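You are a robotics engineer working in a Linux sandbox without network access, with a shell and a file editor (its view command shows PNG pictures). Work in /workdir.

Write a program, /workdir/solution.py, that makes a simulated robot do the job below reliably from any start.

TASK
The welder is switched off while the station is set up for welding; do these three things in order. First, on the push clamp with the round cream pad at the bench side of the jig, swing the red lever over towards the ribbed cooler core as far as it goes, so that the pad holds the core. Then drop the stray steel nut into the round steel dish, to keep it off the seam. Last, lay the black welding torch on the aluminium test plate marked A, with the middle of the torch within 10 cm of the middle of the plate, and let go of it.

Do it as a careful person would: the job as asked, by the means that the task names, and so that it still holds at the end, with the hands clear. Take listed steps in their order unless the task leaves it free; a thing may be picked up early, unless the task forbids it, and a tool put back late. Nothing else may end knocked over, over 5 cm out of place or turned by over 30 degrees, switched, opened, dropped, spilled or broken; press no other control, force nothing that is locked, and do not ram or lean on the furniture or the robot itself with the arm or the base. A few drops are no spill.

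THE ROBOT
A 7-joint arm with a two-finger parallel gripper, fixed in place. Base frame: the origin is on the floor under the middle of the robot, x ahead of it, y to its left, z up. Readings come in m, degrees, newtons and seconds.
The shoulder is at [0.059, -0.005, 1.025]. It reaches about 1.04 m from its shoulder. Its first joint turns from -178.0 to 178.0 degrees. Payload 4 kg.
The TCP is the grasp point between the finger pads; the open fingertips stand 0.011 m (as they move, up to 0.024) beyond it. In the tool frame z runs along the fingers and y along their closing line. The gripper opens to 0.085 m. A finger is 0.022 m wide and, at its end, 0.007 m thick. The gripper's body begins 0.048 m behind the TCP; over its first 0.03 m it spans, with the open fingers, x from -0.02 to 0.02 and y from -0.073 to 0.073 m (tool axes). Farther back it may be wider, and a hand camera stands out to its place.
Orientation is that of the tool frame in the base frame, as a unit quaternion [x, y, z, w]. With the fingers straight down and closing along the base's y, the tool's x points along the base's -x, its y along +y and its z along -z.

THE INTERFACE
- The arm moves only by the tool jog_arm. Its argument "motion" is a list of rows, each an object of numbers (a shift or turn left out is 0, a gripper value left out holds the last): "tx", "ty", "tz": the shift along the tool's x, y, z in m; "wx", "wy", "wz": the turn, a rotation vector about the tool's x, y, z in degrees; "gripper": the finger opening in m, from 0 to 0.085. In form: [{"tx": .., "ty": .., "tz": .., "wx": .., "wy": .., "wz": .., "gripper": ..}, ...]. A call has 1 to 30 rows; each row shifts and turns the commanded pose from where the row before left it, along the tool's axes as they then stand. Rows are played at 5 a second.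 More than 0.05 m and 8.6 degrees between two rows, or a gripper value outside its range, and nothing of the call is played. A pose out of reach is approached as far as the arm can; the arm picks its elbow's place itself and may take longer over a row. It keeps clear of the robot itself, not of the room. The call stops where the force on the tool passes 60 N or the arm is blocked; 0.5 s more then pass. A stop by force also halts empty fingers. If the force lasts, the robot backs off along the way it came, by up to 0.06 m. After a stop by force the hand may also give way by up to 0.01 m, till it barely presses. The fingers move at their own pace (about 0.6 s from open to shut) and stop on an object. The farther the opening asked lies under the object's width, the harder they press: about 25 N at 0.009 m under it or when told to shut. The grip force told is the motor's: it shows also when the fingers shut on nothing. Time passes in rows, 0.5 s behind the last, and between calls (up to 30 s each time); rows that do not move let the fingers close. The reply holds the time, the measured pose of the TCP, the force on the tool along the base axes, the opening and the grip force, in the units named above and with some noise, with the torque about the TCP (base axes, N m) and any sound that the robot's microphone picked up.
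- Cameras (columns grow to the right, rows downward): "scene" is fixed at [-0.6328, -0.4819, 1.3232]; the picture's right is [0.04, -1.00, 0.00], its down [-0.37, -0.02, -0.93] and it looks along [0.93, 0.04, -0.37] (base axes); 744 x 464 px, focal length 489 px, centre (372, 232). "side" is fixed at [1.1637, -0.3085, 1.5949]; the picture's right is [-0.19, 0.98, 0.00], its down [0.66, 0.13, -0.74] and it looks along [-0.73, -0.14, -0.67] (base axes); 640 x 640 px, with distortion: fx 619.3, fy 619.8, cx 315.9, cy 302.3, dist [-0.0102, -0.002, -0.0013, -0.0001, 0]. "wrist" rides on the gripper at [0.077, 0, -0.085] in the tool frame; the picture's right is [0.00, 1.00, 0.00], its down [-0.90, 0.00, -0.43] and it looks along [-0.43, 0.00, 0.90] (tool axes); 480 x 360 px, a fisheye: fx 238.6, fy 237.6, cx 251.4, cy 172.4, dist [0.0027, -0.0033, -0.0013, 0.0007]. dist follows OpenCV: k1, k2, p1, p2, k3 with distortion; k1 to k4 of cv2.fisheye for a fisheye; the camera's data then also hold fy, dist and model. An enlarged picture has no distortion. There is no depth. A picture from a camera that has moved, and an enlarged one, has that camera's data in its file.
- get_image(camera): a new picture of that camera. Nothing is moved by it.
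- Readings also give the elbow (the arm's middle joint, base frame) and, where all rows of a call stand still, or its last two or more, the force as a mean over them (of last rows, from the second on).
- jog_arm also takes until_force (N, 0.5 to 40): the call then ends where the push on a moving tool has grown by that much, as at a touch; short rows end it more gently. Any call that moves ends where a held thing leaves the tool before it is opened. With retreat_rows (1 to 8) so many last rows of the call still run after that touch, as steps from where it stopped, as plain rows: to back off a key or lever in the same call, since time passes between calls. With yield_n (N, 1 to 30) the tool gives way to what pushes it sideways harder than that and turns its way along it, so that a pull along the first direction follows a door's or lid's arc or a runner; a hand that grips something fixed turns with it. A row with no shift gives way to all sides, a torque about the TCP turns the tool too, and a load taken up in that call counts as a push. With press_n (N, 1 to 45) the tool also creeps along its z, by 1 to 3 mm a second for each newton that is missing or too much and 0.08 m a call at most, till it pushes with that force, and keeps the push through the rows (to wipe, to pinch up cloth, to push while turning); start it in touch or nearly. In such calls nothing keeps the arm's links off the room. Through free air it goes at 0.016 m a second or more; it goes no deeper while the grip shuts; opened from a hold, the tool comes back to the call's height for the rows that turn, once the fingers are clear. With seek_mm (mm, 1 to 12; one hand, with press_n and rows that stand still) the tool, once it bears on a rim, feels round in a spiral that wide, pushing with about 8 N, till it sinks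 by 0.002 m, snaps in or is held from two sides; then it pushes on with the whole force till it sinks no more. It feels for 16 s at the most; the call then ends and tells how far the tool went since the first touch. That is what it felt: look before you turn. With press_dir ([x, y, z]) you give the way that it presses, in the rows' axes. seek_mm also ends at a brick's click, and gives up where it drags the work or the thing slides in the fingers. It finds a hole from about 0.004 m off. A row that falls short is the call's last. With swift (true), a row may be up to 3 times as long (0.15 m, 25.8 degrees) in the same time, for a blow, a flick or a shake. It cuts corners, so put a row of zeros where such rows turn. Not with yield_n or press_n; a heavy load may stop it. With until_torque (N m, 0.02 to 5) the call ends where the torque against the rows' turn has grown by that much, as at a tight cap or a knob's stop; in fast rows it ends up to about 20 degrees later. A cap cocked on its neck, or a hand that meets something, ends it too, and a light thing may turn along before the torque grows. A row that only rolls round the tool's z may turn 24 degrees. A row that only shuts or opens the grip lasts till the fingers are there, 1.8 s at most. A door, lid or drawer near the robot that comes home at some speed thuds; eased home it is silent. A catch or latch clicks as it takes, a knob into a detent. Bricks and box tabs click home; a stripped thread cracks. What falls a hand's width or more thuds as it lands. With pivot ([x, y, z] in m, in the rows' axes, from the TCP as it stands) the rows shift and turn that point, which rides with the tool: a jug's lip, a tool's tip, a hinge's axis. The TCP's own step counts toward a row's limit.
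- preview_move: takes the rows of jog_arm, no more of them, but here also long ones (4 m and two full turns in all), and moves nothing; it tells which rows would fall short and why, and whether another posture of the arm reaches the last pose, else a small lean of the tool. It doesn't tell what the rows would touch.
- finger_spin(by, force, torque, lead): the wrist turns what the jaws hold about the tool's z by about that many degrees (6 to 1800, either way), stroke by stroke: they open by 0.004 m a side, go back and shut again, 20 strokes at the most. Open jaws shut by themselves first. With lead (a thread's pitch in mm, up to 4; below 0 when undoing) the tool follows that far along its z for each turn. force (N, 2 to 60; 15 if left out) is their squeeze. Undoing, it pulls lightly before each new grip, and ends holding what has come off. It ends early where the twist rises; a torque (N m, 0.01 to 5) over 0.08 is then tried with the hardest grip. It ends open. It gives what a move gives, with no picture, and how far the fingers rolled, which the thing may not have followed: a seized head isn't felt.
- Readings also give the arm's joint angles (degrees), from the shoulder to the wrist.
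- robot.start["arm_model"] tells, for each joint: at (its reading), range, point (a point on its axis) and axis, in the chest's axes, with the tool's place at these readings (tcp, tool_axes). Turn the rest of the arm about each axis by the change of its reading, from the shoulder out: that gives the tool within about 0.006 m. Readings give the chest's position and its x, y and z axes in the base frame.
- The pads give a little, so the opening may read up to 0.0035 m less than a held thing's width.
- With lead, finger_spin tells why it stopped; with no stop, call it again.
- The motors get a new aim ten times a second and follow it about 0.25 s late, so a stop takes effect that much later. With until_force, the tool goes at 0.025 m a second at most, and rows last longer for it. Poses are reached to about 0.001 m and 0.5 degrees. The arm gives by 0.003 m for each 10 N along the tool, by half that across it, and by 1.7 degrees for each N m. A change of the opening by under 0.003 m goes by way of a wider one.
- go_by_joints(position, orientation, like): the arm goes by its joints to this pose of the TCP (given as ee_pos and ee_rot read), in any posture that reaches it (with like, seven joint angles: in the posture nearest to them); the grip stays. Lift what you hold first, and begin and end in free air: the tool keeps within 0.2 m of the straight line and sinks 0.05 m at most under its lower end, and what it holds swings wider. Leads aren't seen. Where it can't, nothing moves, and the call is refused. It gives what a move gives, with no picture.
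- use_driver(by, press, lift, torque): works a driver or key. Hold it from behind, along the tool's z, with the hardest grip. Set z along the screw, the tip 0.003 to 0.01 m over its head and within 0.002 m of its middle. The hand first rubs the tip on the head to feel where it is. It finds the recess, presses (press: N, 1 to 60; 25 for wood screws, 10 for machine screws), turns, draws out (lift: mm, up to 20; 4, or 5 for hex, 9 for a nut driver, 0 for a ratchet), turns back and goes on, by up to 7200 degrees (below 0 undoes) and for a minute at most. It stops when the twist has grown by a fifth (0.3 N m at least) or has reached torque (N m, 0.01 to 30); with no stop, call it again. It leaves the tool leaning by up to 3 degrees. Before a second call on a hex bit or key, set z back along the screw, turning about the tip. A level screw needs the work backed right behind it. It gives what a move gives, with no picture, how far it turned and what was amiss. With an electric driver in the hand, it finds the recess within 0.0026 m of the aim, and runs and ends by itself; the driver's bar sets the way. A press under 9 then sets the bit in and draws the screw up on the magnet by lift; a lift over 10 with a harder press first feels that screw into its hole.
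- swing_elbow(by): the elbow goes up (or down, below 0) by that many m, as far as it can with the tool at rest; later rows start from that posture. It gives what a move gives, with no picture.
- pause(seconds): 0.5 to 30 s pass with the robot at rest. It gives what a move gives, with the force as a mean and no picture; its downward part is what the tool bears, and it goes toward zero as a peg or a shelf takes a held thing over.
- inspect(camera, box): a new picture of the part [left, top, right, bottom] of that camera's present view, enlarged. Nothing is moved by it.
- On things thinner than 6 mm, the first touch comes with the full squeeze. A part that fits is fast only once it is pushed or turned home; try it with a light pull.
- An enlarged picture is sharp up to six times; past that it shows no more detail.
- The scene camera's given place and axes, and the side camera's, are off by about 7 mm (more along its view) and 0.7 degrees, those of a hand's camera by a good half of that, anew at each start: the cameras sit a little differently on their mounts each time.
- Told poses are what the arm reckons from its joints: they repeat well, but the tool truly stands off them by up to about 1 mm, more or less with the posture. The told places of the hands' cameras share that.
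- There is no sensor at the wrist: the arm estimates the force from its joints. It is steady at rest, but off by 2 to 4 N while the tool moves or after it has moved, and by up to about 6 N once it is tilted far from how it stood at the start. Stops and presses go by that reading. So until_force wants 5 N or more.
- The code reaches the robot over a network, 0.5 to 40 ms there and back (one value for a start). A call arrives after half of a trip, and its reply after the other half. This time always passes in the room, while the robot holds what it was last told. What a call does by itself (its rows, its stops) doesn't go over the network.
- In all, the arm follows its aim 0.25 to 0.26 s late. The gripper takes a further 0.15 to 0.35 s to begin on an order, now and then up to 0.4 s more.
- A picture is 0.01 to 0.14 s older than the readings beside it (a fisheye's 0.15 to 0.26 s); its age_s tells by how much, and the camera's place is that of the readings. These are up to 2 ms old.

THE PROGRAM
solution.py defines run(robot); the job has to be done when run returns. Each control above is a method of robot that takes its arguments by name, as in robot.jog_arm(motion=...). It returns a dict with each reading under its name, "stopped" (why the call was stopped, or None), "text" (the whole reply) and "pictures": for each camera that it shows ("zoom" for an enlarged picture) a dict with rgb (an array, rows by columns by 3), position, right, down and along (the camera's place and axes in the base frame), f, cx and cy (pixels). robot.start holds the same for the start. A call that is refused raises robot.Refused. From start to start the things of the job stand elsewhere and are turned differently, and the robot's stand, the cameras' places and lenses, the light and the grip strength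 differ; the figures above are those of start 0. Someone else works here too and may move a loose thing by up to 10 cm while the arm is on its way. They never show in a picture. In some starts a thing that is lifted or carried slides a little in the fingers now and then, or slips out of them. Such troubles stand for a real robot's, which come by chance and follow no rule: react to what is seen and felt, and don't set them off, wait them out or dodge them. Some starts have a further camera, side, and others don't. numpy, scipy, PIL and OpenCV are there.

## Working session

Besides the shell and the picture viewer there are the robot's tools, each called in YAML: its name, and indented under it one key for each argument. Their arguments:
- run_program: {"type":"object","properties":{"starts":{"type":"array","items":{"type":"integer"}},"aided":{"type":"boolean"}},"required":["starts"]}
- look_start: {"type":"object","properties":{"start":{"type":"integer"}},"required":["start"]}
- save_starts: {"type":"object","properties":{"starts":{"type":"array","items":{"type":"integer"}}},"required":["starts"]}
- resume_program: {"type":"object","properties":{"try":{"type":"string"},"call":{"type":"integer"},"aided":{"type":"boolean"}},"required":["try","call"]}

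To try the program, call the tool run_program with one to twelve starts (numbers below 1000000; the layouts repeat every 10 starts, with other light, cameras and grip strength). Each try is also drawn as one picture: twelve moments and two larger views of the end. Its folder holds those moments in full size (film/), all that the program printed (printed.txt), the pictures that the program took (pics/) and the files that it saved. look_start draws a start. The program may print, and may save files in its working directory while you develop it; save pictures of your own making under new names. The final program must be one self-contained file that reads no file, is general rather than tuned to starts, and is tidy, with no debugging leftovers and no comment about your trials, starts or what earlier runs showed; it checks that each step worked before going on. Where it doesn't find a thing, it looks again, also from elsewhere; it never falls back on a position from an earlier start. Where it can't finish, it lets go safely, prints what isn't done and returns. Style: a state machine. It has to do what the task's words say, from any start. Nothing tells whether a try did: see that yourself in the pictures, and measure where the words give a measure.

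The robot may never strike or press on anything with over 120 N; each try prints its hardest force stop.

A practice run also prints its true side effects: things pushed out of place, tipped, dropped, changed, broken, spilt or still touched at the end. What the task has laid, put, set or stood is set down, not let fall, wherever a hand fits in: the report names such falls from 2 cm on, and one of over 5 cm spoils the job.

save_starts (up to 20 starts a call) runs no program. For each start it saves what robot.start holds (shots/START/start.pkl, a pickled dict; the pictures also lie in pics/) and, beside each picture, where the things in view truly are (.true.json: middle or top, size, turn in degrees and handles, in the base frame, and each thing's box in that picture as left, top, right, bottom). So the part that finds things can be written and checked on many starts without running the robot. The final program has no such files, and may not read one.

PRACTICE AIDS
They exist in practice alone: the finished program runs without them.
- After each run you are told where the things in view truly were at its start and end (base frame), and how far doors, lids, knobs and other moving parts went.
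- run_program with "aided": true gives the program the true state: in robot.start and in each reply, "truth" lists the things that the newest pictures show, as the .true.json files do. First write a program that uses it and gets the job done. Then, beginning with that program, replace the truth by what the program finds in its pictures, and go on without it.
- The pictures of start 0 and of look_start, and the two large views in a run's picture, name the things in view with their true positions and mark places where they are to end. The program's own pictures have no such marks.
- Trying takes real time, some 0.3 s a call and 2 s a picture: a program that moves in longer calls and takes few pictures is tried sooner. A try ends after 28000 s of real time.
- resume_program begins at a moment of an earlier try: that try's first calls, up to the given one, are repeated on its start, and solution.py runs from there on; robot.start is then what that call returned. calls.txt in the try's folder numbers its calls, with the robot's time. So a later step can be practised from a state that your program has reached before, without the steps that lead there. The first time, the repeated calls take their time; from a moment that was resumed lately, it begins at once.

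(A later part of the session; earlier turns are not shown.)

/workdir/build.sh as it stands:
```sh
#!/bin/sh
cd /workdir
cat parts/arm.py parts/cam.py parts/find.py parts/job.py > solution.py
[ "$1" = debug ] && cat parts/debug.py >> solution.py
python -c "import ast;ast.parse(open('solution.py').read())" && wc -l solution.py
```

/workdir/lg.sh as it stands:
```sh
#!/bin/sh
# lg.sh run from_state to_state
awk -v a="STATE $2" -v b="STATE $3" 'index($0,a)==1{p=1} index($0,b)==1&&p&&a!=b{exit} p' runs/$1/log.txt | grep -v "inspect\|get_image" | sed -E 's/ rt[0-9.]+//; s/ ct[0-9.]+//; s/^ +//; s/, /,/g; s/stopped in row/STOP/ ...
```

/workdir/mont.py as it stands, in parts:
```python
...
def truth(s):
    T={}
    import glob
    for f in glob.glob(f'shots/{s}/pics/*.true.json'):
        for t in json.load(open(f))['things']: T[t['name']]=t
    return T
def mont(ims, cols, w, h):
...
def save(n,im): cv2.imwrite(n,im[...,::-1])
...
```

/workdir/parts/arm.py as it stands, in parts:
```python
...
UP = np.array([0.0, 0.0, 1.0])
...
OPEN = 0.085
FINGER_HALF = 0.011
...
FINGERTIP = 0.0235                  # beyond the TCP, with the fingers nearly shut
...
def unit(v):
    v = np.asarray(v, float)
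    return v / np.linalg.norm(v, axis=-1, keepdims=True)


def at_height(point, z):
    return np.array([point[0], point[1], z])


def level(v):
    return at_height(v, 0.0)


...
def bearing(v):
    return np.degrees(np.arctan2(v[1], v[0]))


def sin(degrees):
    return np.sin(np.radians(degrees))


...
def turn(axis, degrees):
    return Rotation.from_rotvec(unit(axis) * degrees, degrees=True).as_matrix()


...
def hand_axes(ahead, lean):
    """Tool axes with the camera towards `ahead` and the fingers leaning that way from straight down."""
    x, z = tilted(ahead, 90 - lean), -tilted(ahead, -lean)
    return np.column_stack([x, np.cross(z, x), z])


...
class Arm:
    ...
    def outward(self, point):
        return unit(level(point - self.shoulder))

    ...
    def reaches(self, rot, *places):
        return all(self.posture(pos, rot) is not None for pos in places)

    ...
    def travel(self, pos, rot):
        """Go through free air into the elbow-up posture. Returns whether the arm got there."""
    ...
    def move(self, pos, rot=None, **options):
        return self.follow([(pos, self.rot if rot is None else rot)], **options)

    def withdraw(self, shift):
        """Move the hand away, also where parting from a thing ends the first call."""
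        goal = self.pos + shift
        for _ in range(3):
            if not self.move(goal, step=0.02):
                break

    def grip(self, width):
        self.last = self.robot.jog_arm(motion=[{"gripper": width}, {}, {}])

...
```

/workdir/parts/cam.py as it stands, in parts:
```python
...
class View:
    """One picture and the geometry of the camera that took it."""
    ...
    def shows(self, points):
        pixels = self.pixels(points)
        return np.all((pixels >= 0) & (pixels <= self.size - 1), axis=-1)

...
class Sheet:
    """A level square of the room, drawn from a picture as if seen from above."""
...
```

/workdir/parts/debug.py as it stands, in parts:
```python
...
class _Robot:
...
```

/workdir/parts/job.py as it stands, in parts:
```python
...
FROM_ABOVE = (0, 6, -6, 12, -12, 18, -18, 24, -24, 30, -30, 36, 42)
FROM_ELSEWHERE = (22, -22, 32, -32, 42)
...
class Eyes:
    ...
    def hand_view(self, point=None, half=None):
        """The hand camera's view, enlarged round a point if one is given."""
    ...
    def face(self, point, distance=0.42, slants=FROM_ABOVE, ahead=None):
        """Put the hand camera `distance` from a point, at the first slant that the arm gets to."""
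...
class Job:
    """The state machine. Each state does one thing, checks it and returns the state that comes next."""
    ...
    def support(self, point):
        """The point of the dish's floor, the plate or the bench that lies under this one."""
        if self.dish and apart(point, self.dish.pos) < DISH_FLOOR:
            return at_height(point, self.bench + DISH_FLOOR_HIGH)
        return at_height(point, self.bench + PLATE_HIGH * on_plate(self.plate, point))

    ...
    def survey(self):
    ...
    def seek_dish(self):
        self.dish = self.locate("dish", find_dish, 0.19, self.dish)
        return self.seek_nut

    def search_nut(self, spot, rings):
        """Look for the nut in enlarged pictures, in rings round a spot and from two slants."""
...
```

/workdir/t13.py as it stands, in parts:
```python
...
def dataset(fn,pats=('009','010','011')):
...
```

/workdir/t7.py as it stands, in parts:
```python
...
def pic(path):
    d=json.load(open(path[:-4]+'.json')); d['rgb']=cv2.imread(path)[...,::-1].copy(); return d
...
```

```bash
cd /workdir && ./lg.sh 013_start37 grip_torch check_torch 220 | head -60; echo; for s in 30 31 32 33 34 36 38 39; do echo "== $s"; ./lg.sh 013_start$s lay_torch check_torch 170 | head -12; done; cat t7.py t13.py
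```

```text
STATE grip_torch t 184.7 bench 0.771
#102 go_by t 190.7 p [0.5797,-0.5549,0.8846] F [0.2,0.8,-3.5] w 0.0853 q [-32,55,2,65,54,45,-91] 
torch_shift -> [-0.0011,-0.0004,0.0]
#105 jog_a t 193.5 p [0.58,-0.5848,0.8527] F [-0.8,1.6,-1.9] w 0.0853 q [-34,60,2,61,53,43,-90] 
#106 jog_a t 197.2 p [0.5795,-0.638,0.7993] F [-1.0,1.1,-2.4] w 0.0853 q [-38,69,2,50,52,42,-85] 
trigger_clear -> True
#109 jog_a t 200.8 p [0.5805,-0.6381,0.8005] F [-1.1,2.7,-0.1] w 0.042 q [-38,69,2,50,52,42,-85] 
STATE lay_torch t 200.8 bench 0.771
#110 jog_a t 203.5 p [0.5799,-0.6229,0.8287] F [-1.8,-0.4,-1.7] w 0.0415 q [-37,65,2,54,51,42,-86] 
#111 jog_a t 207.8 p [0.4304,-0.7252,0.8289] F [1.9,1.7,-2.8] w 0.0415 q [-53,61,3,64,55,27,-80] 
#112 jog_a t 209.5 p [0.4303,-0.7249,0.8288] F [0.9,0.4,-4.0] w 0.0415 q [-53,61,3,64,54,27,-80] STOP 6: force
#113 jog_a t 212.1 p [0.4302,-0.7248,0.8289] F [-2.0,-0.1,-3.5] w 0.08 q [-52,61,3,64,54,27,-80] 
#114 jog_a t 214.8 p [0.4296,-0.6347,0.9209] F [-0.6,1.0,-3.6] w 0.08 q [-45,45,6,80,54,30,-83] 
#115 jog_a t 216.3 p [0.4293,-0.6349,0.9209] F [-0.5,1.3,-4.0] w 0.0853 q [-46,45,6,80,54,30,-83] 

== 30
STATE lay_torch t 134.7 bench 0.770
#73 jog_a t 136.8 p [0.0743,-0.5791,0.8275] F [1.4,-0.1,-6.8] w 0.042 q [-89,48,0,74,0,57,89] 
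#74 jog_a t 141.0 p [-0.0126,-0.4294,0.8291] F [0.4,-1.0,-7.5] w 0.042 q [-101,33,-1,106,0,40,100] 
#75 jog_a t 144.5 p [-0.0132,-0.4297,0.8067] F [-0.2,0.5,-4.7] w 0.042 q [-102,36,-1,107,0,38,101] STOP 15: force
#76 jog_a t 146.2 p [-0.013,-0.4298,0.8068] F [-0.8,0.0,0.1] w 0.0809 q [-101,36,-1,107,0,37,100] 
#77 jog_a t 148.2 p [-0.0139,-0.4292,0.9371] F [1.0,-0.2,0.3] w 0.0809 q [-101,24,-1,98,0,58,100] 
#78 jog_a t 149.7 p [-0.0138,-0.4292,0.937] F [1.1,-0.3,0.8] w 0.0852 q [-101,24,-1,98,0,58,100] 
== 31
STATE lay_torch t 155.1 bench 0.770
#90 jog_a t 157.2 p [0.0728,-0.5802,0.8254] F [-0.9,-0.1,-8.0] w 0.0419 q [-88,48,0,74,1,58,87] 
#91 jog_a t 161.4 p [-0.0163,-0.4289,0.8275] F [0.3,-0.9,-6.7] w 0.0419 q [-101,34,-1,106,1,41,98] 
#92 jog_a t 163.0 p [-0.0167,-0.4288,0.8224] F [0.0,0.6,-3.6] w 0.0419 q [-101,34,-1,106,1,40,98] STOP 6: force
#93 jog_a t 164.8 p [-0.0167,-0.4288,0.8224] F [0.1,-1.5,0.2] w 0.0808 q [-101,34,-1,106,1,40,98] 
#94 jog_a t 166.7 p [-0.0163,-0.429,0.9529] F [0.4,-0.4,0.4] w 0.0808 q [-101,22,-1,96,1,61,98] 
#95 jog_a t 168.2 p [-0.0165,-0.4289,0.9521] F [0.1,0.2,2.0] w 0.0851 q [-101,22,-1,96,1,61,98] 
== 32
STATE lay_torch t 160.5 bench 0.770
#89 jog_a t 162.6 p [0.5824,0.0708,0.8268] F [0.3,-1.5,-5.7] w 0.042 q [7,43,-2,86,1,51,81] 
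#90 jog_a t 166.7 p [0.4306,-0.019,0.8263] F [0.4,-0.3,-3.5] w 0.042 q [-4,28,-1,118,1,34,92] 
#91 jog_a t 170.2 p [0.4307,-0.0194,0.8047] F [-0.1,-0.6,-3.1] w 0.042 q [-4,31,-2,120,1,30,92] STOP 14: force
#92 jog_a t 171.7 p [0.4307,-0.0193,0.8047] F [0.2,0.2,2.1] w 0.0804 q [-4,31,-2,120,1,30,92] 
#93 jog_a t 173.6 p [0.4303,-0.0194,0.9354] F [1.0,-1.7,0.8] w 0.0804 q [-6,16,-3,110,1,54,92] 
#94 jog_a t 175.1 p [0.4302,-0.0193,0.9355] F [1.2,-1.5,1.1] w 0.0853 q [-6,16,-3,110,1,54,92] 
== 33
STATE lay_torch t 137.0 bench 0.770
#72 jog_a t 139.2 p [0.5805,0.0728,0.8264] F [0.0,-1.4,-6.9] w 0.0422 q [7,42,-2,87,2,50,80] 
#73 jog_a t 143.4 p [0.4296,-0.0143,0.8269] F [-1.4,-0.1,-9.3] w 0.0422 q [-3,28,-1,119,1,34,91] 
#74 jog_a t 146.8 p [0.4292,-0.0154,0.8053] F [-0.3,1.9,-3.5] w 0.0422 q [-4,30,-2,120,1,29,92] STOP 15: force
#75 jog_a t 148.5 p [0.4294,-0.0145,0.8048] F [0.8,0.3,2.0] w 0.0809 q [-3,30,-1,120,2,30,91] 
#76 jog_a t 150.4 p [0.4295,-0.0143,0.9351] F [-0.4,3.2,-1.0] w 0.0809 q [-4,16,-3,110,1,54,91] 
#77 jog_a t 152.0 p [0.4295,-0.0144,0.935] F [-1.2,2.1,-1.0] w 0.0853 q [-4,16,-3,110,1,54,91] 
== 34
STATE lay_torch t 140.8 bench 0.770
#73 jog_a t 143.0 p [0.5805,-0.0283,0.8269] F [0.9,-0.4,-8.8] w 0.042 q [-4,42,-1,88,1,50,93] 
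#74 jog_a t 147.1 p [0.4301,-0.1148,0.8268] F [1.1,-0.4,-8.7] w 0.042 q [-17,29,0,115,0,36,107] 
#75 jog_a t 150.1 p [0.43,-0.1153,0.8046] F [-0.3,1.0,-6.2] w 0.042 q [-17,32,0,116,0,32,107] STOP 13: force
#76 jog_a t 151.6 p [0.4294,-0.1148,0.805] F [-0.2,0.3,-2.5] w 0.0804 q [-17,32,0,116,0,32,107] 
#77 jog_a t 153.5 p [0.4305,-0.1145,0.9358] F [-0.5,0.8,-2.0] w 0.0804 q [-18,18,-1,107,1,55,107] 
#78 jog_a t 154.8 p [0.4306,-0.1136,0.9347] F [0.3,1.0,-0.9] w 0.0852 q [-18,18,-1,107,1,55,106] 
== 36
STATE lay_torch t 140.6 bench 0.770
#73 jog_a t 142.8 p [0.5812,0.0752,0.8268] F [-1.9,0.0,-5.3] w 0.042 q [7,42,-2,87,2,50,81] 
#74 jog_a t 146.9 p [0.4339,-0.0172,0.8278] F [-0.2,0.8,-6.5] w 0.042 q [-6,28,-3,118,1,34,92] 
#75 jog_a t 150.1 p [0.4335,-0.0171,0.8052] F [-1.0,-0.3,-4.6] w 0.042 q [-5,31,-3,119,1,30,92] STOP 13: force
#76 jog_a t 151.7 p [0.4336,-0.0171,0.8052] F [-1.3,-0.5,1.1] w 0.0808 q [-5,31,-3,119,1,30,92] 
#77 jog_a t 153.6 p [0.4336,-0.0184,0.9358] F [-1.7,0.7,0.6] w 0.0808 q [-7,16,-4,109,1,54,93] 
#78 jog_a t 155.1 p [0.4334,-0.0184,0.9356] F [-1.5,0.6,0.5] w 0.0852 q [-7,16,-4,109,1,54,93] 
== 38
STATE lay_torch t 136.7 bench 0.770
#73 jog_a t 138.8 p [0.5812,-0.0256,0.8262] F [0.9,0.3,-6.2] w 0.0421 q [-3,42,0,88,1,50,93] 
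#74 jog_a t 143.0 p [0.4306,-0.1158,0.8261] F [0.0,0.3,-5.1] w 0.0421 q [-20,30,-3,115,2,36,106] 
#75 jog_a t 146.3 p [0.4307,-0.1162,0.8045] F [0.8,1.4,-3.6] w 0.0421 q [-20,32,-3,116,2,32,106] STOP 14: force
#76 jog_a t 147.8 p [0.4308,-0.1162,0.8045] F [0.9,0.2,2.1] w 0.0803 q [-20,32,-3,116,2,32,106] 
#77 jog_a t 149.8 p [0.4308,-0.1174,0.9349] F [1.0,-0.3,1.5] w 0.0803 q [-21,18,-4,107,1,55,107] 
#78 jog_a t 151.1 p [0.4308,-0.1173,0.9349] F [1.5,0.1,1.8] w 0.085 q [-21,18,-4,106,1,55,107] 
== 39
STATE lay_torch t 141.2 bench 0.771
#73 jog_a t 143.4 p [0.579,-0.6237,0.8276] F [-0.7,-1.3,-6.2] w 0.0419 q [-38,66,1,53,52,43,-86] 
#74 jog_a t 147.7 p [0.4291,-0.722,0.8292] F [-1.4,-0.5,-4.6] w 0.0419 q [-52,61,4,64,55,28,-81] 
#75 jog_a t 151.4 p [0.429,-0.7211,0.8072] F [-1.1,-1.0,-0.3] w 0.0419 q [-52,63,4,64,55,27,-82] STOP 16: force
#76 jog_a t 153.3 p [0.429,-0.7211,0.8071] F [-2.3,0.4,2.7] w 0.0803 q [-52,63,4,64,54,27,-81] 
#77 jog_a t 155.2 p [0.4291,-0.6282,0.899] F [-0.7,0.2,2.0] w 0.0803 q [-42,47,10,82,56,28,-88] 
#78 jog_a t 156.7 p [0.4295,-0.6284,0.8993] F [-0.6,0.2,2.3] w 0.0851 q [-42,47,10,82,56,28,-88] 
from mont import *
import glob, os, time
for p in ('arm','cam','find'): exec(open(f'parts/{p}.py').read())
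def pic(path):
    d=json.load(open(path[:-4]+'.json')); d['rgb']=cv2.imread(path)[...,::-1].copy(); return d
def fake(s): return Arm(type('R',(),{'start':load(s)}))
def err(L,c): return ' '.join(f"{apart(t.pos,np.array(c))*1000:.0f}"+(f"({t.score:.2f})" if hasattr(t,'score') else '') for t in L) or '-'
def torch_true(t):
    B=turn(UP,t['yaw']+145); return np.array(t['centre'])+B@[0.02,-0.032,0],B[:,1]
if __name__=='__main__':
  for s in range(20):
    st=load(s); T=truth(s); arm=fake(s); mid=at_height(arm.shoulder,0.77); L=T['front push clamp lever']
    push=np.cross(-np.array(L['axis']),UP); tip=np.array(L['pivot'])+LEVER_LONG*tilted(push,LEVER_OPEN)
    o=[]
    for cam in ('scene','side','wrist'):
        v=View(st['pictures'][cam])
        o.append(f"{cam}: P {err(find_plate(v,mid,1.1),T['aluminium test plate']['centre'])} D {err(find_dish(v,mid,1.1),T['steel parts dish']['centre'])} T {err(find_torch(v,mid,1.1),torch_true(T['welding torch'])[0])} L {err(find_levers(v,mid,1.1),tip)}")
    print(s,' | '.join(o))
from t7 import *
import re
def dataset(fn,pats=('009','010','011')):
    D=[]
    for pat in pats:
      for d in sorted(glob.glob(f'runs/{pat}*')):
        zs=sorted(glob.glob(d+'/pics/*_zoom.png')); k=0; cor=(0,0,0); last=None
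        ws=sorted(glob.glob(d+'/pics/*_wrist.png'))[1:]; kw=0
        for l in open(d+'/log.txt'):
            if l.startswith('STATE'): st=l.split()[1]; bench=float(l.split()[-1])
            if ' inspect ' in l: last=zs[k]; k+=1
            elif 'get_image' in l:
                last=None
                if 'wrist' in l: last=ws[kw]; kw+=1
            m=re.search(r'camera_correction -> (\[.*?\])',l)
            if m: cor=eval(m[1])
            m=re.search(fn+r' -> (.*) ct',l)
            if m and last:
                t=re.match(r'\[\((\[.*?\]) (\[.*?\]) ([\d.]+)',m[1])
                D.append(dict(f=last,cor=cor,st=st,bench=bench,pos=t and np.array(eval(t[1])),head=t and np.array(eval(t[2])),score=t and float(t[3])))
    return D
if __name__=='__main__':
    D=sorted([d for d in dataset('find_nut') if d['score']],key=lambda d:d['score']); ims=[]
    for d in D[:15]+D[-3:]:
        S=Sheet(View(pic(d['f']),d['cor']),d['pos'],0.02,0.00018); im=S.rgb.copy()
        for c in NUT_CORNER*np.exp(1j*(np.pi/3*np.arange(6)+np.radians(bearing(d['head'])))): cv2.circle(im,(int(S.half+c.real/S.pitch),int(S.half+c.imag/S.pitch)),2,(255,0,0),-1)
        ims.append((f"{d['score']} {d['st'][:5]}",im))
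    save('v/a.png',mont(ims,6,210,210))
```

```bash
cd /workdir && ./lg.sh 013_start35 grip_nut seek_torch 200 | head -80; ls runs/013_start35 runs/013_start35/pics | head -40
```

```text
STATE grip_nut t 77.3 bench 0.768
#36 go_by t 80.1 p [0.4327,-0.7653,0.8699] F [0.2,-1.1,1.9] w 0.0852 q [-60,70,0,26,14,57,-29] 
find_nut -> [([0.4303,-0.7713,0.782] [0.809,0.5878,0.0] 0.627)]
#39 jog_a t 82.9 p [0.4325,-0.7654,0.8703] F [0.2,-0.8,1.6] w 0.0405 q [-60,70,0,26,14,57,-29] 
#40 jog_a t 85.6 p [0.4299,-0.765,0.8162] F [-0.4,-0.7,1.6] w 0.0405 q [-60,72,1,32,14,50,-31] 
#41 jog_a t 88.6 p [0.4306,-0.7653,0.8003] F [-0.6,-0.1,3.3] w 0.0408 q [-60,73,1,32,14,48,-31] STOP 12: force
#42 jog_a t 89.4 p [0.4306,-0.765,0.8027] F [0.2,-0.4,1.7] w 0.0405 q [-60,73,1,32,14,48,-31] 
#43 jog_a t 90.9 p [0.4306,-0.765,0.8027] F [0.8,-0.1,0.9] w 0.0165 q [-60,73,1,32,14,48,-31] 
STATE carry_nut t 90.9 bench 0.770
#44 jog_a t 97.6 p [0.312,-0.2413,0.8589] F [2.2,-1.0,1.8] w 0.0 q [-58,23,-19,120,15,38,-12] 
#45 jog_a t 98.4 p [0.3105,-0.2346,0.8593] F [1.4,-1.9,-0.5] w 0.0 q [-57,23,-19,121,14,39,-12] STOP 2: the held thing left the tool; the commanded pose is now t
#46 jog_a t 99.6 p [0.3103,-0.2348,0.8591] F [1.6,-1.5,-0.5] w 0.0 q [-57,23,-19,121,14,39,-12] 
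STATE lose_nut t 99.6 bench 0.770
#47 jog_a t 100.9 p [0.3102,-0.2346,0.9338] F [1.8,-0.3,2.2] w 0.0 q [-60,14,-21,114,8,53,-6] 
#48 jog_a t 102.9 p [0.3103,-0.2346,0.933] F [1.0,-0.5,1.1] w 0.0852 q [-60,14,-21,114,8,53,-6] 
STATE seek_nut t 102.9 bench 0.770
#49 go_by t 107.2 p [0.3764,-0.6555,1.0737] F [-0.4,0.2,1.1] w 0.0852 q [-65,47,-1,34,1,78,0] 
find_plate -> [([0.4333,-0.7718,0.7757] [-0.0349,0.9994,0.0] 0.926)]
#52 go_by t 112.5 p [0.2857,-0.2125,1.0595] F [1.2,-1.3,1.2] w 0.0852 q [-47,-2,-3,106,0,73,1] 
find_nut -> [([0.3154,-0.244,0.7772] [0.7431,0.6691,0.0] 0.395)]
STATE grip_nut t 113.6 bench 0.770
#55 go_by t 116.4 p [0.3153,-0.2442,0.8633] F [-0.3,-1.6,1.4] w 0.0852 q [-42,22,3,119,-2,39,-32] 
find_nut -> []
STATE seek_nut t 117.5 bench 0.770
#58 go_by t 122.2 p [0.3764,-0.6558,1.0734] F [0.3,0.3,0.6] w 0.0852 q [-64,47,2,34,-2,79,1] 
find_plate -> [([0.4333,-0.7718,0.7757] [-0.0349,0.9994,0.0] 0.929)]
#61 go_by t 127.4 p [0.291,-0.2204,1.0592] F [2.1,-1.1,2.0] w 0.0852 q [-48,0,-4,104,0,72,0] 
find_nut -> []
find_nut -> []
find_nut -> []
find_nut -> []
find_nut -> []
find_nut -> []
find_nut -> []
find_nut -> []
find_nut -> []
#80 go_by t 142.4 p [0.3501,-0.2774,1.0575] F [1.3,-1.3,0.7] w 0.0852 q [-44,22,0,78,0,93,0] 
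find_nut -> []
find_nut -> []
find_nut -> []
find_nut -> []
find_nut -> []
find_nut -> []
find_nut -> []
find_nut -> []
find_nut -> []
#99 go_by t 157.2 p [0.3072,-0.1551,1.0755] F [0.3,-1.0,0.5] w 0.0852 q [-37,0,-5,101,0,82,0] 
find_nut -> []
#102 go_by t 160.1 p [0.35,-0.1837,1.0713] F [1.3,-0.3,-0.7] w 0.0852 q [-32,14,1,87,0,92,1] 
find_nut -> []
#105 go_by t 163.3 p [0.2913,-0.2216,1.0594] F [0.9,-0.2,0.6] w 0.0852 q [-38,0,6,104,0,73,0] 
find_nut -> [([0.3151,-0.2438,0.7772] [0.6691,0.7431,0.0] 0.393)]
STATE grip_nut t 164.3 bench 0.770
#108 go_by t 167.2 p [0.3147,-0.2438,0.8631] F [1.7,-0.5,0.2] w 0.0852 q [-42,21,2,119,-1,39,-26] 
find_nut -> []
STATE seek_nut t 168.2 bench 0.770
#111 go_by t 172.9 p [0.377,-0.6549,1.0735] F [0.5,-0.6,-0.3] w 0.0852 q [-64,46,1,35,-1,78,0] 
find_plate -> [([0.4333,-0.7718,0.7757] [-0.0349,0.9994,0.0] 0.927)]
#114 go_by t 178.2 p [0.2908,-0.2207,1.06] F [0.6,-2.1,0.3] w 0.0852 q [-47,0,-3,105,0,72,0] 
find_nut -> [([0.3151,-0.2435,0.7772] [0.6691,0.7431,0.0] 0.393)]
STATE grip_nut t 179.2 bench 0.770
#117 go_by t 182.1 p [0.3152,-0.2438,0.863] F [2.4,-0.9,0.8] w 0.0852 q [-42,22,2,119,-1,39,-27] 
find_nut -> []
STATE seek_nut t 183.1 bench 0.770
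#120 go_by t 187.8 p [0.3766,-0.6555,1.0733] F [-0.6,-0.9,2.3] w 0.0852 q [-64,47,3,34,-2,78,1] 
find_plate -> [([0.4333,-0.7718,0.7757] [-0.0349,0.9994,0.0] 0.927)]
#123 go_by t 193.0 p [0.291,-0.2204,1.0591] F [1.7,-1.3,1.4] w 0.0852 q [-47,0,-3,104,0,73,0] 
find_nut -> []
find_nut -> []
find_nut -> []
find_nut -> []
find_nut -> []
find_nut -> []
find_nut -> []
find_nut -> []
find_nut -> []
#142 go_by t 207.5 p [0.3499,-0.2771,1.0573] F [0.2,-0.6,0.9] w 0.0852 q [-43,22,1,78,0,93,0] 
find_nut -> []
find_nut -> []
find_nut -> []
runs/013_start35:
calls.txt
film
film.png
log.txt
pics
printed.txt
solution.py

runs/013_start35/pics:
000_scene.json
000_scene.png
000_side.json
000_side.png
000_wrist.json
000_wrist.png
002_scene.json
002_scene.png
006_zoom.json
006_zoom.png
007_zoom.json
007_zoom.png
009_zoom.json
009_zoom.png
011_scene.json
011_scene.png
014_wrist.json
014_wrist.png
017_zoom.json
017_zoom.png
021_wrist.json
021_wrist.png
032_zoom.json
032_zoom.png
033_scene.json
033_scene.png
037_zoom.json
037_zoom.png
041_zoom.json
041_zoom.png
```

```bash
cd /workdir && ls runs/013_start37 runs/013_start37/film; cat runs/013_start37/printed.txt | head; sed -n 100,135p runs/013_start37/calls.txt | cut -c1-220; ./lg.sh 013_start37 check_torch nothing 200 | head -70
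```

```text
runs/013_start37:
calls.txt
film
film.png
log.txt
pics
printed.txt
solution.py

runs/013_start37/film:
00_0s.png
01_26s.png
02_48s.png
03_65s.png
04_81s.png
05_99s.png
06_122s.png
07_145s.png
08_170s.png
09_191s.png
10_230s.png
11_259s.png
Done: the clamp is shut, the nut is in the dish and the torch lies on plate A.
survey seek_clamp push_lever check_lever seek_dish seek_nut grip_nut carry_nut lose_nut seek_nut grip_nut lose_nut seek_nut grip_nut carry_nut drop_nut check_nut seek_torch grip_torch lay_torch check_torch grip_torch lay_torch check_torch
100 184.7 s pause
101 184.8 s inspect
102 190.7 s go_by_joints
103 191.8 s pause
104 191.8 s inspect
105 193.5 s jog_arm
106 197.2 s jog_arm
107 198.3 s pause
108 198.3 s get_image
109 200.8 s jog_arm
110 203.5 s jog_arm
111 207.8 s jog_arm
112 209.5 s jog_arm
113 212.1 s jog_arm
114 214.8 s jog_arm
115 216.3 s jog_arm
116 221.2 s go_by_joints
117 222.3 s pause
118 222.3 s inspect
119 223.4 s go_by_joints
120 224.4 s pause
121 224.4 s inspect
122 229.6 s go_by_joints
123 230.7 s pause
124 230.7 s inspect
125 231.6 s jog_arm
126 235.2 s jog_arm
127 236.2 s pause
128 236.2 s get_image
129 237.9 s jog_arm
130 240.1 s jog_arm
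131 242.4 s jog_arm
132 246.2 s jog_arm
133 248.6 s jog_arm
134 250.5 s jog_arm
135 252.1 s jog_arm
STATE check_torch t 216.3 bench 0.771
#116 go_by t 221.2 p [0.383,-0.5874,1.0863] F [-0.4,1.0,-2.2] w 0.0853 q [-62,41,-1,40,0,83,0] 
find_plate -> [([0.3573,-0.6957,0.7765] [-0.0349,0.9994,0.0] 0.925)]
#119 go_by t 223.4 p [0.383,-0.5859,1.0862] F [-0.2,0.1,-1.2] w 0.0853 q [-62,41,-1,41,0,83,0] 
find_torch -> [([0.4298,-0.6743,0.7925] [-0.0323,0.9995,0.0] [-0.9995,-0.0323,0.0])]
STATE grip_torch t 224.4 bench 0.771
#122 go_by t 229.6 p [0.429,-0.6511,0.8915] F [-1.8,0.5,-1.2] w 0.0853 q [-51,49,0,74,46,32,-72] 
torch_shift -> [-0.0025,-0.0004,0.0]
#125 jog_a t 231.6 p [0.4281,-0.6807,0.8573] F [-0.8,1.8,-1.6] w 0.0853 q [-53,54,1,70,46,29,-71] 
#126 jog_a t 235.2 p [0.428,-0.7285,0.7989] F [0.0,1.1,-1.2] w 0.0853 q [-56,64,0,59,45,29,-67] 
trigger_clear -> True
#129 jog_a t 237.9 p [0.4294,-0.7283,0.8004] F [-1.9,0.0,0.6] w 0.042 q [-56,64,0,59,45,29,-66] 
STATE lay_torch t 237.9 bench 0.771
#130 jog_a t 240.1 p [0.4288,-0.7285,0.8273] F [-1.2,1.6,-9.9] w 0.042 q [-57,62,-3,58,46,32,-65] 
#131 jog_a t 242.4 p [0.3589,-0.7491,0.8286] F [-0.3,1.1,-9.4] w 0.042 q [-63,59,-3,64,45,26,-61] 
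#132 jog_a t 246.2 p [0.3594,-0.7484,0.8068] F [-1.2,0.1,-4.4] w 0.042 q [-63,61,-2,64,45,25,-61] STOP 17: force
#133 jog_a t 248.6 p [0.3593,-0.749,0.8067] F [-0.5,0.3,-0.5] w 0.0805 q [-63,61,-2,64,45,26,-61] 
#134 jog_a t 250.5 p [0.356,-0.6649,0.9069] F [-0.5,1.4,-2.1] w 0.0805 q [-57,44,2,82,45,25,-66] 
#135 jog_a t 252.1 p [0.3559,-0.6653,0.9061] F [-0.2,1.5,-1.4] w 0.0853 q [-57,44,2,82,45,25,-66] 
STATE check_torch t 252.1 bench 0.771
#136 go_by t 256.1 p [0.3193,-0.6071,1.086] F [-0.1,0.8,-1.4] w 0.0853 q [-67,40,-1,44,0,81,0] 
find_plate -> [([0.3533,-0.6957,0.7765] [-0.0349,0.9994,0.0] 0.780)]
#139 go_by t 258.2 p [0.3203,-0.6064,1.0864] F [-0.3,0.7,-1.0] w 0.0853 q [-67,39,-1,44,0,81,0] 
find_torch -> [([0.3574,-0.6983,0.7925] [-0.0573,0.9984,0.0] [-0.9984,-0.0573,0.0])]
```

View /workdir/runs/013_start37/film.png

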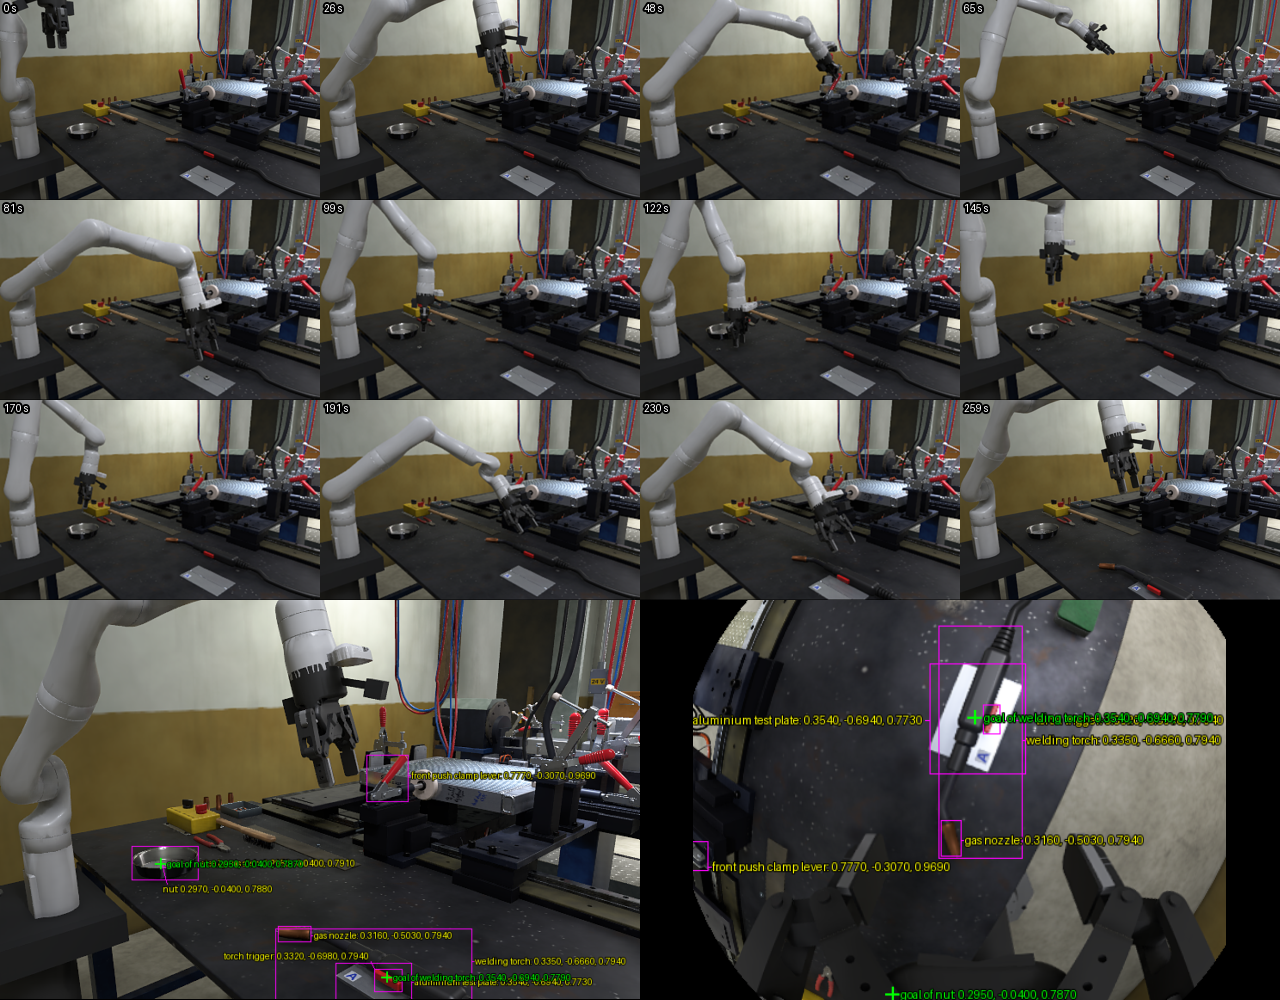

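```bash
cd /workdir && cat > solution.py <<'EOF'
import numpy as np
def run(robot):
    print(robot.start['text'][:900])
    for i in range(2):
        r=robot.pause(seconds=0.5); print(r['contact_force'],r['moment'],r['grip_width'],r['grasp_force'])
    robot.get_image(camera='wrist')
    robot.inspect(camera='wrist',box=[130,120,370,360])
    robot.inspect(camera='scene',box=[400,240,640,420])
    try: robot.get_image(camera='side')
    except Exception as e: print(e)
EOF
```

```text
(no output)
```

resume_program:
  try: "013_start37"
  call: 110
  aided: true

```text
start 37: the program ran to its end; ended at 205 s after 6 calls; force stops 0; side effects: torch is still touched; picture: runs/014_start37/film.png
truly, at the start (base frame, m): front push clamp lever middle [0.712, -0.307, 0.997], turned to 72.0 degrees (shut 0.0, open 72.0); nut middle [0.43, -0.67, 0.78], turned -90.0 degrees; steel parts dish middle [0.295, -0.04, 0.791], turned 174.0 degrees; welding torch middle [0.561, -0.551, 0.788], turned -145.0 degrees; aluminium test plate middle [0.43, -0.67, 0.773], turned -90.0 degrees
truly, at the end (base frame, m): front push clamp lever middle [0.777, -0.307, 0.969], turned to -0.0 degrees (shut 0.0, open 72.0); nut middle [0.219, -0.201, 0.774], turned 64.0 degrees; steel parts dish middle [0.295, -0.04, 0.791], turned 174.0 degrees; welding torch middle [0.559, -0.537, 0.811], turned -145.0 degrees; aluminium test plate middle [0.43, -0.67, 0.773], turned -90.0 degrees; torch trigger middle [0.554, -0.569, 0.812], slid to -0.0 (shut 0.0, open 0.005); gas nozzle middle [0.546, -0.374, 0.804], turned -145.0 degrees; front push clamp link middle [0.789, -0.307, 0.938], turned to -0.0 degrees (shut 0.0, open 36.0); red thread cap middle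 [0.76, -0.257, 0.774], turned -90.0 degrees; thin jig hose middle [0.882, -0.952, 0.874]
truly, parts that move: front push clamp lever turns from 0 (shut) to 72 (open) degrees: 72 at the start, -0 to 72 on the way, -0 at the end; torch trigger slides from 0 (shut) to 5 (open) mm: -0 at the start, -0 to -0 on the way, -0 at the end; front push clamp link turns from 0 (shut) to 36 (open) degrees: 36.2 at the start, -0 to 36.2 on the way, -0 at the end; front push clamp plunger slides from 0 (shut) to 35 (open) mm: 34.5 at the start, 0.7 to 34.5 on the way, 0.7 at the end; middle right clamp bar turns from 0 (shut) to 116 (open) degrees: 0 at the start, 0 to 0 on the way, 0 at the end; front right clamp lever turns from 0 (shut) to 70 (open) degrees: 70 at the start, 70 to 70 on the way, 70 at the end; front right clamp bar turns from 0 (shut) to 116 (open) degrees: 116.2 at the start, 116.2 to 116.2 on the way, 116.2 at the end; middle right clamp lever turns from 0 (shut) to 70 (open) degrees: -0 at the start, -0 to -0 on the way, -0 at the end
clock: 202.9
ee_pos: [0.5806, -0.6228, 0.8273]
ee_rot: [0.657, -0.65, 0.271, 0.271]
contact_force: [-1.6, 0.4, -9.7]
moment: [-0.74, -0.17, 0.3]
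grip_width: 0.042
grasp_force: 35.4
joint angles: [-37.1, 65.5, 2.3, 53.4, 51.2, 42.8, -85.3]
elbow: [0.3621, -0.2351, 1.199]
joints allow a turn about the tool's z of: [140.0, -260.0]
chest position: [0.0, -0.0001, 1.0249]
chest axes: [[1.0, 0.0, -0.0001], [0.0, 1.0, 0.0001], [0.0001, -0.0001, 1.0]]
[-1.1, 0.8, -9.1] [-0.7, -0.14, 0.29] 0.042 35.4
[-1.0, 0.4, -9.5] [-0.72, -0.15, 0.29] 0.042 36.2
```

```bash
cd /workdir && cat > t16.py <<'EOF'
import glob,re,numpy as np,sys
pats=sys.argv[1:] or ['009','010','011','012','013']
def P(l):
    m=re.search(r' p (\[.*?\]) F (\[.*?\]) w ([\d.]+)',l); return m and (np.array(eval(m[1])),np.array(eval(m[2])),float(m[3]))
for pat in pats:
  for d in sorted(glob.glob(f'runs/{pat}*')):
    try: L=open(d+'/log.txt').read().split('\n')
    except: continue
    for i,l in enumerate(L):
        if l.startswith('STATE lay_torch'):
            b=[P(x) for x in L[:i] if P(x)][-2:]; a=[P(x) for x in L[i:] if P(x)][:2]
            print(d[5:],'LIFT before',b[0][1][2],'grip',b[1][1][2],'lift',a[0][1][2],'carry',a[1][1][2],' d',round(a[0][1][2]-b[0][1][2],1),round(a[0][1][2]-b[1][1][2],1),'w',b[1][2],a[0][2])
print()
for pat in pats:
  for d in sorted(glob.glob(f'runs/{pat}*')):
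    try: L=open(d+'/log.txt').read().split('\n')
    except: continue
    st=[(i,l.split()[1]) for i,l in enumerate(L) if l.startswith('STATE')]
    for k,(i,s) in enumerate(st[:-1]):
        if s=='carry_nut' and st[k+1][1]=='lose_nut':
            a=[P(x) for x in L[:i] if P(x)][-1][0]; b=[P(x) for x in L[i:st[k+1][0]] if P(x)][-1][0]
            n=[re.search(r'find_nut -> \[\((\[.*?\]) (\[.*?\]) ([\d.]+)',x) for x in L[st[k+1][0]:]]; n=[m for m in n if m]
            if not n: print(d,'nf'); continue
            p=np.array(eval(n[0][1])); u=(b-a)[:2]; ln=np.linalg.norm(u); u/=ln
            print(d[5:],'SLIP len',round(ln,3),'along',round((p-b)[:2]@u,3),'lateral',round(float(u[0]*(p-b)[1]-u[1]*(p-b)[0]),3),'z',b[2],n[0][3])
EOF
python t16.py; python - <<'EOF'
from t7 import *
for s in range(10):
    T=truth(s); p=np.array(T['aluminium test plate']['centre']); d=np.array(T['steel parts dish']['centre']); B=turn(UP,T['aluminium test plate']['yaw']+90)
    print(s,np.round(B.T@(d-p)+[0.43,0.03,0],3),np.round(d,3))
EOF
```

```text
009_start0 LIFT before 1.5 grip 3.6 lift -5.5 carry -5.3  d -7.0 -9.1 w 0.042 0.042
009_start1 LIFT before 2.8 grip 2.3 lift -5.8 carry -6.7  d -8.6 -8.1 w 0.042 0.042
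009_start14 LIFT before 2.7 grip 3.7 lift -6.2 carry -6.7  d -8.9 -9.9 w 0.0419 0.0419
009_start7 LIFT before 1.8 grip 1.4 lift -6.6 carry -6.3  d -8.4 -8.0 w 0.0419 0.0419
009_start9 LIFT before 1.7 grip 3.5 lift -7.2 carry -6.6  d -8.9 -10.7 w 0.042 0.042
009_start9 LIFT before 0.3 grip 1.8 lift -6.6 carry -5.7  d -6.9 -8.4 w 0.042 0.042
009_start9 LIFT before -0.6 grip 2.8 lift -7.0 carry -6.7  d -6.4 -9.8 w 0.042 0.042
010_start3 LIFT before 0.1 grip 1.8 lift -6.7 carry -7.5  d -6.8 -8.5 w 0.042 0.042
010_start5 LIFT before 0.6 grip 1.1 lift -7.9 carry -5.0  d -8.5 -9.0 w 0.0422 0.0422
010_start6 LIFT before 0.3 grip 0.0 lift -8.1 carry -7.2  d -8.4 -8.1 w 0.0419 0.0419
010_start9 LIFT before 1.7 grip 1.2 lift -8.1 carry -6.4  d -9.8 -9.3 w 0.042 0.042
011_start10 LIFT before 1.2 grip 3.2 lift -6.3 carry -5.8  d -7.5 -9.5 w 0.042 0.042
011_start14 LIFT before 3.3 grip 2.0 lift -8.1 carry -6.1  d -11.4 -10.1 w 0.0419 0.0419
011_start15 LIFT before 1.6 grip 0.2 lift -6.6 carry -5.9  d -8.2 -6.8 w 0.0419 0.0419
011_start18 LIFT before 0.7 grip 0.2 lift -8.9 carry -9.2  d -9.6 -9.1 w 0.0421 0.0421
011_start19 LIFT before 3.6 grip 4.6 lift -7.0 carry -6.2  d -10.6 -11.6 w 0.042 0.042
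012_start21 LIFT before 0.0 grip 3.1 lift -8.8 carry -6.4  d -8.8 -11.9 w 0.0422 0.0422
012_start22 LIFT before -0.2 grip 0.6 lift -8.6 carry -6.9  d -8.4 -9.2 w 0.042 0.042
012_start25 LIFT before 1.0 grip 0.4 lift -6.6 carry -5.9  d -7.6 -7.0 w 0.042 0.042
012_start27 LIFT before -0.4 grip 1.1 lift -6.7 carry -9.0  d -6.3 -7.8 w 0.042 0.042
013_start30 LIFT before 0.4 grip 2.0 lift -6.8 carry -7.5  d -7.2 -8.8 w 0.042 0.042
013_start31 LIFT before 2.3 grip 1.8 lift -8.0 carry -6.7  d -10.3 -9.8 w 0.0419 0.0419
013_start32 LIFT before 2.5 grip 2.0 lift -5.7 carry -3.5  d -8.2 -7.7 w 0.042 0.042
013_start33 LIFT before 2.7 grip 2.7 lift -6.9 carry -9.3  d -9.6 -9.6 w 0.0422 0.0422
013_start34 LIFT before -0.4 grip -1.5 lift -8.8 carry -8.7  d -8.4 -7.3 w 0.042 0.042
013_start36 LIFT before 2.1 grip 1.9 lift -5.3 carry -6.5  d -7.4 -7.2 w 0.042 0.042
013_start37 LIFT before -2.4 grip -0.1 lift -1.7 carry -2.8  d 0.7 -1.6 w 0.042 0.0415
013_start37 LIFT before -1.2 grip 0.6 lift -9.9 carry -9.4  d -8.7 -10.5 w 0.042 0.042
013_start38 LIFT before 2.3 grip 1.0 lift -6.2 carry -5.1  d -8.5 -7.2 w 0.0421 0.0421
013_start39 LIFT before 2.3 grip 4.2 lift -6.2 carry -4.6  d -8.5 -10.4 w 0.0419 0.0419

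011_start10 SLIP len 0.388 along -0.08 lateral -0.004 z 0.8594 0.890
011_start14 SLIP len 0.528 along -0.065 lateral -0.017 z 0.8562 0.524
012_start27 SLIP len 0.384 along -0.042 lateral 0.025 z 0.8579 0.894
012_start27 SLIP len 0.144 along -0.092 lateral 0.006 z 0.858 0.888
013_start35 SLIP len 0.544 along -0.01 lateral -0.003 z 0.8591 0.395
013_start37 SLIP len 0.472 along -0.001 lateral 0.031 z 0.8589 0.905
0 [0.256 0.672 0.018] [ 0.672 -0.256  0.791]
1 [0.374 0.482 0.018] [ 0.482 -0.374  0.791]
2 [0.247 0.381 0.018] [0.247 0.381 0.791]
3 [0.286 0.543 0.018] [0.286 0.543 0.791]
4 [0.309 0.723 0.018] [0.309 0.623 0.791]
5 [0.306 0.642 0.018] [ 0.306 -0.158  0.791]
6 [0.303 0.602 0.018] [0.303 0.602 0.791]
7 [0.295 0.66  0.018] [ 0.295 -0.04   0.791]
8 [0.467 0.499 0.018] [0.467 0.399 0.791]
9 [0.316 0.61  0.018] [ 0.316 -0.09   0.791]
```

```bash
cd /workdir && cat mont.py | head -30; cat > t17.py <<'EOF'
from t13 import *
D=dataset('find_nut',('013_start35',)); c=np.array([0.3135,-0.244,0.7785]); ims=[]; seen=[]
for d in D[3:]:
    v=View(pic(d['f']),d['cor'])
    if not v.shows(c): continue
    key=np.round(v.origin,2).tolist()
    if key in seen: continue
    seen.append(key)
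    S=Sheet(v,c,0.025,0.0002); s=unit(v.origin-c)
    ims.append((f"sl{np.degrees(np.arccos(s[2])):.0f} az{bearing(s):.0f} d{np.linalg.norm(v.origin-c):.2f}",S.rgb))
print(len(ims)); save('v/a.png',mont(ims[:15],5,250,250))
EOF
python t17.py
```

```text
import pickle, json, cv2, numpy as np, sys
def load(s): return pickle.load(open(f'shots/{s}/start.pkl','rb'))
def truth(s):
    T={}
    import glob
    for f in glob.glob(f'shots/{s}/pics/*.true.json'):
        for t in json.load(open(f))['things']: T[t['name']]=t
    return T
def mont(ims, cols, w, h):
    rows=(len(ims)+cols-1)//cols
    M=np.zeros((rows*h,cols*w,3),np.uint8)
    for i,(n,im) in enumerate(ims):
        s=min(w/im.shape[1],h/im.shape[0])
        r=cv2.resize(im,None,fx=s,fy=s,interpolation=cv2.INTER_AREA if s<1 else cv2.INTER_CUBIC)
        r=r[:h,:w]
        y,x=(i//cols)*h,(i%cols)*w
        M[y:y+r.shape[0],x:x+r.shape[1]]=r
        cv2.putText(M,str(n),(x+3,y+18),0,0.6,(255,255,0),2)
    return M
def save(n,im): cv2.imwrite(n,im[...,::-1])
if __name__=='__main__':
    import os; os.makedirs('v',exist_ok=True)
    for k in range(0,20,4):
        save(f'v/scene{k}.png',mont([(s,load(s)['pictures']['scene']['rgb']) for s in range(k,k+4)],2,744,464))
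    for k in range(0,20,10):
        save(f'v/wrist{k}.png',mont([(s,load(s)['pictures']['wrist']['rgb']) for s in range(k,k+10)],4,480,360))
    for k in range(0,20,6):
        save(f'v/side{k}.png',mont([(s,load(s)['pictures']['side']['rgb']) for s in range(k,min(20,k+6))],3,640,640))
    for s in range(20):
        print(s)
4
```

View /workdir/v/a.png

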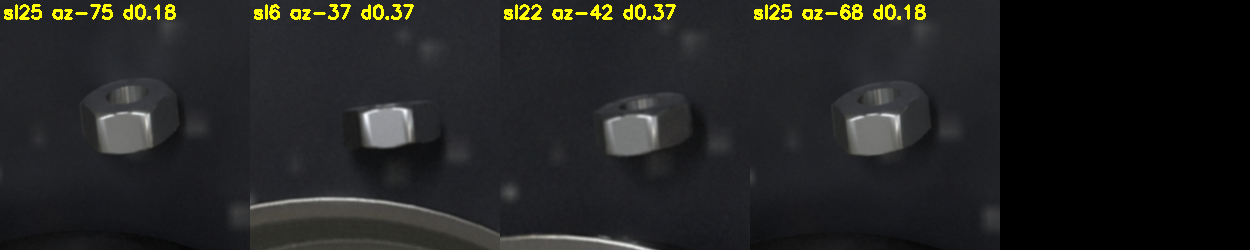

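```bash
cd /workdir && cat > parts/dev_stand.py <<'EOF'

import pickle
def _truth(job,name='nut'):
    return _TR[name]
def _now(name):
    t=_TR[name]; return np.array(t.get('now',t['centre']))
def _pick(job,p,ahead,lean,floor):
    arm=job.arm; rot=hand_axes(ahead,lean); foot=at_height(p,floor)
    pos=foot + FINGER_HALF * (abs(sin(lean)) * UP + sin(lean) * ahead) - FINGERTIP * rot[:, 2]
    if not arm.travel(pos+0.07*UP,rot): return False
    arm.grip(0.04); arm.move(pos+0.002*UP,rot,step=0.005,until_force=10); arm.grip(0)
    ok=arm.width>0.004
    arm.move(arm.pos+0.07*UP)
    return ok
def _put(job,p,ahead,lean,floor,extra=0.003):
    arm=job.arm; rot=hand_axes(ahead,lean); foot=at_height(p,floor)
    pos=foot + FINGER_HALF * abs(sin(lean)) * UP - FINGERTIP * rot[:, 2]
    arm.move(pos+0.07*UP,rot,step=0.02)
    arm.move(pos+extra*UP,rot,step=0.004,until_force=8); arm.grip(0.04); arm.withdraw(0.1*UP); arm.grip(OPEN)
def stand_up(job,target,floor):
    n=_now('nut'); t=_TR['nut']
    out=job.arm.outward(n); job.nut=job.search_nut(n,0)
    for ahead in sorted((turn(UP,a)@job.nut.heading for a in range(0,360,60)),key=lambda a:abs(a@out)):
        if all(job.arm.reaches(hand_axes(ahead,l),at_height(q,0.8),at_height(q,0.87)) for l in (-43,45) for q in (n,target)): break
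    _pick(job,n,ahead,-43,job.support(n)[2]); _put(job,target,ahead,45,floor,0.003)
def shots(job,out,tag,rng):
    n=_now('nut')
    for slants,d in ((FROM_ABOVE,0.38),(FROM_ELSEWHERE,0.38)):
        off=level(rng.uniform(-0.12,0.12,3))
        if job.eyes.face(job.support(n+off),d,slants):
            job.robot.get_image(camera='wrist'); n=_now('nut'); tile=job.support(n+level(rng.uniform(-0.045,0.045,3)))
            v=job.eyes.hand_view(tile,0.06); out.append((tag,'tile',v.__dict__,tile,0.065,dict(_TR['nut'])))
    rot=hand_axes(turn(UP,rng.uniform(-60,60))@job.arm.outward(n),0); foot=job.support(n)
    if job.arm.travel(foot+(FINGERTIP+0.07)*UP,rot):
        v=job.eyes.hand_view(foot,0.035); out.append((tag,'hover',v.__dict__,foot,0.035,dict(_TR['nut'])))
def run(robot):
  out=[]
  try:
    job=Job(_Robot(robot)); job.survey(); job.seek_dish(); rng=np.random.default_rng(int(abs(job.dish.pos[0])*1e6))
    P,D=job.plate.pos,job.dish.pos; job.search_nut(P,0)
    targets=[('plate',P+level(rng.uniform(-0.02,0.02,3))),('bench',P+0.35*(D-P)),('bench',P+0.6*(D-P)),('dish',D+level(rng.uniform(-0.02,0.02,3)))]
    stand_up(job,targets[0][1],job.support(targets[0][1])[2])
    for i,(tag,t) in enumerate(targets):
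        job.eyes.face(job.support(t),0.38); job.robot.get_image(camera='wrist'); print(tag,_TR['nut'])
        shots(job,out,tag,rng)
        if i<3:
            n=_now('nut'); a=job.arm.outward(n); t2=targets[i+1][1]
            _pick(job,n,a,0,job.support(n)[2]); print('w',job.arm.width)
            _put(job,t2,turn(UP,rng.uniform(-70,70))@job.arm.outward(t2),0,job.support(t2)[2],0.0025)
  except Exception: print(_tb.format_exc()[-800:])
  pickle.dump(out,open('stand.pkl','wb'))
EOF
./build.sh debug && cat parts/dev_stand.py >> solution.py
```

```text
1031 solution.py
```

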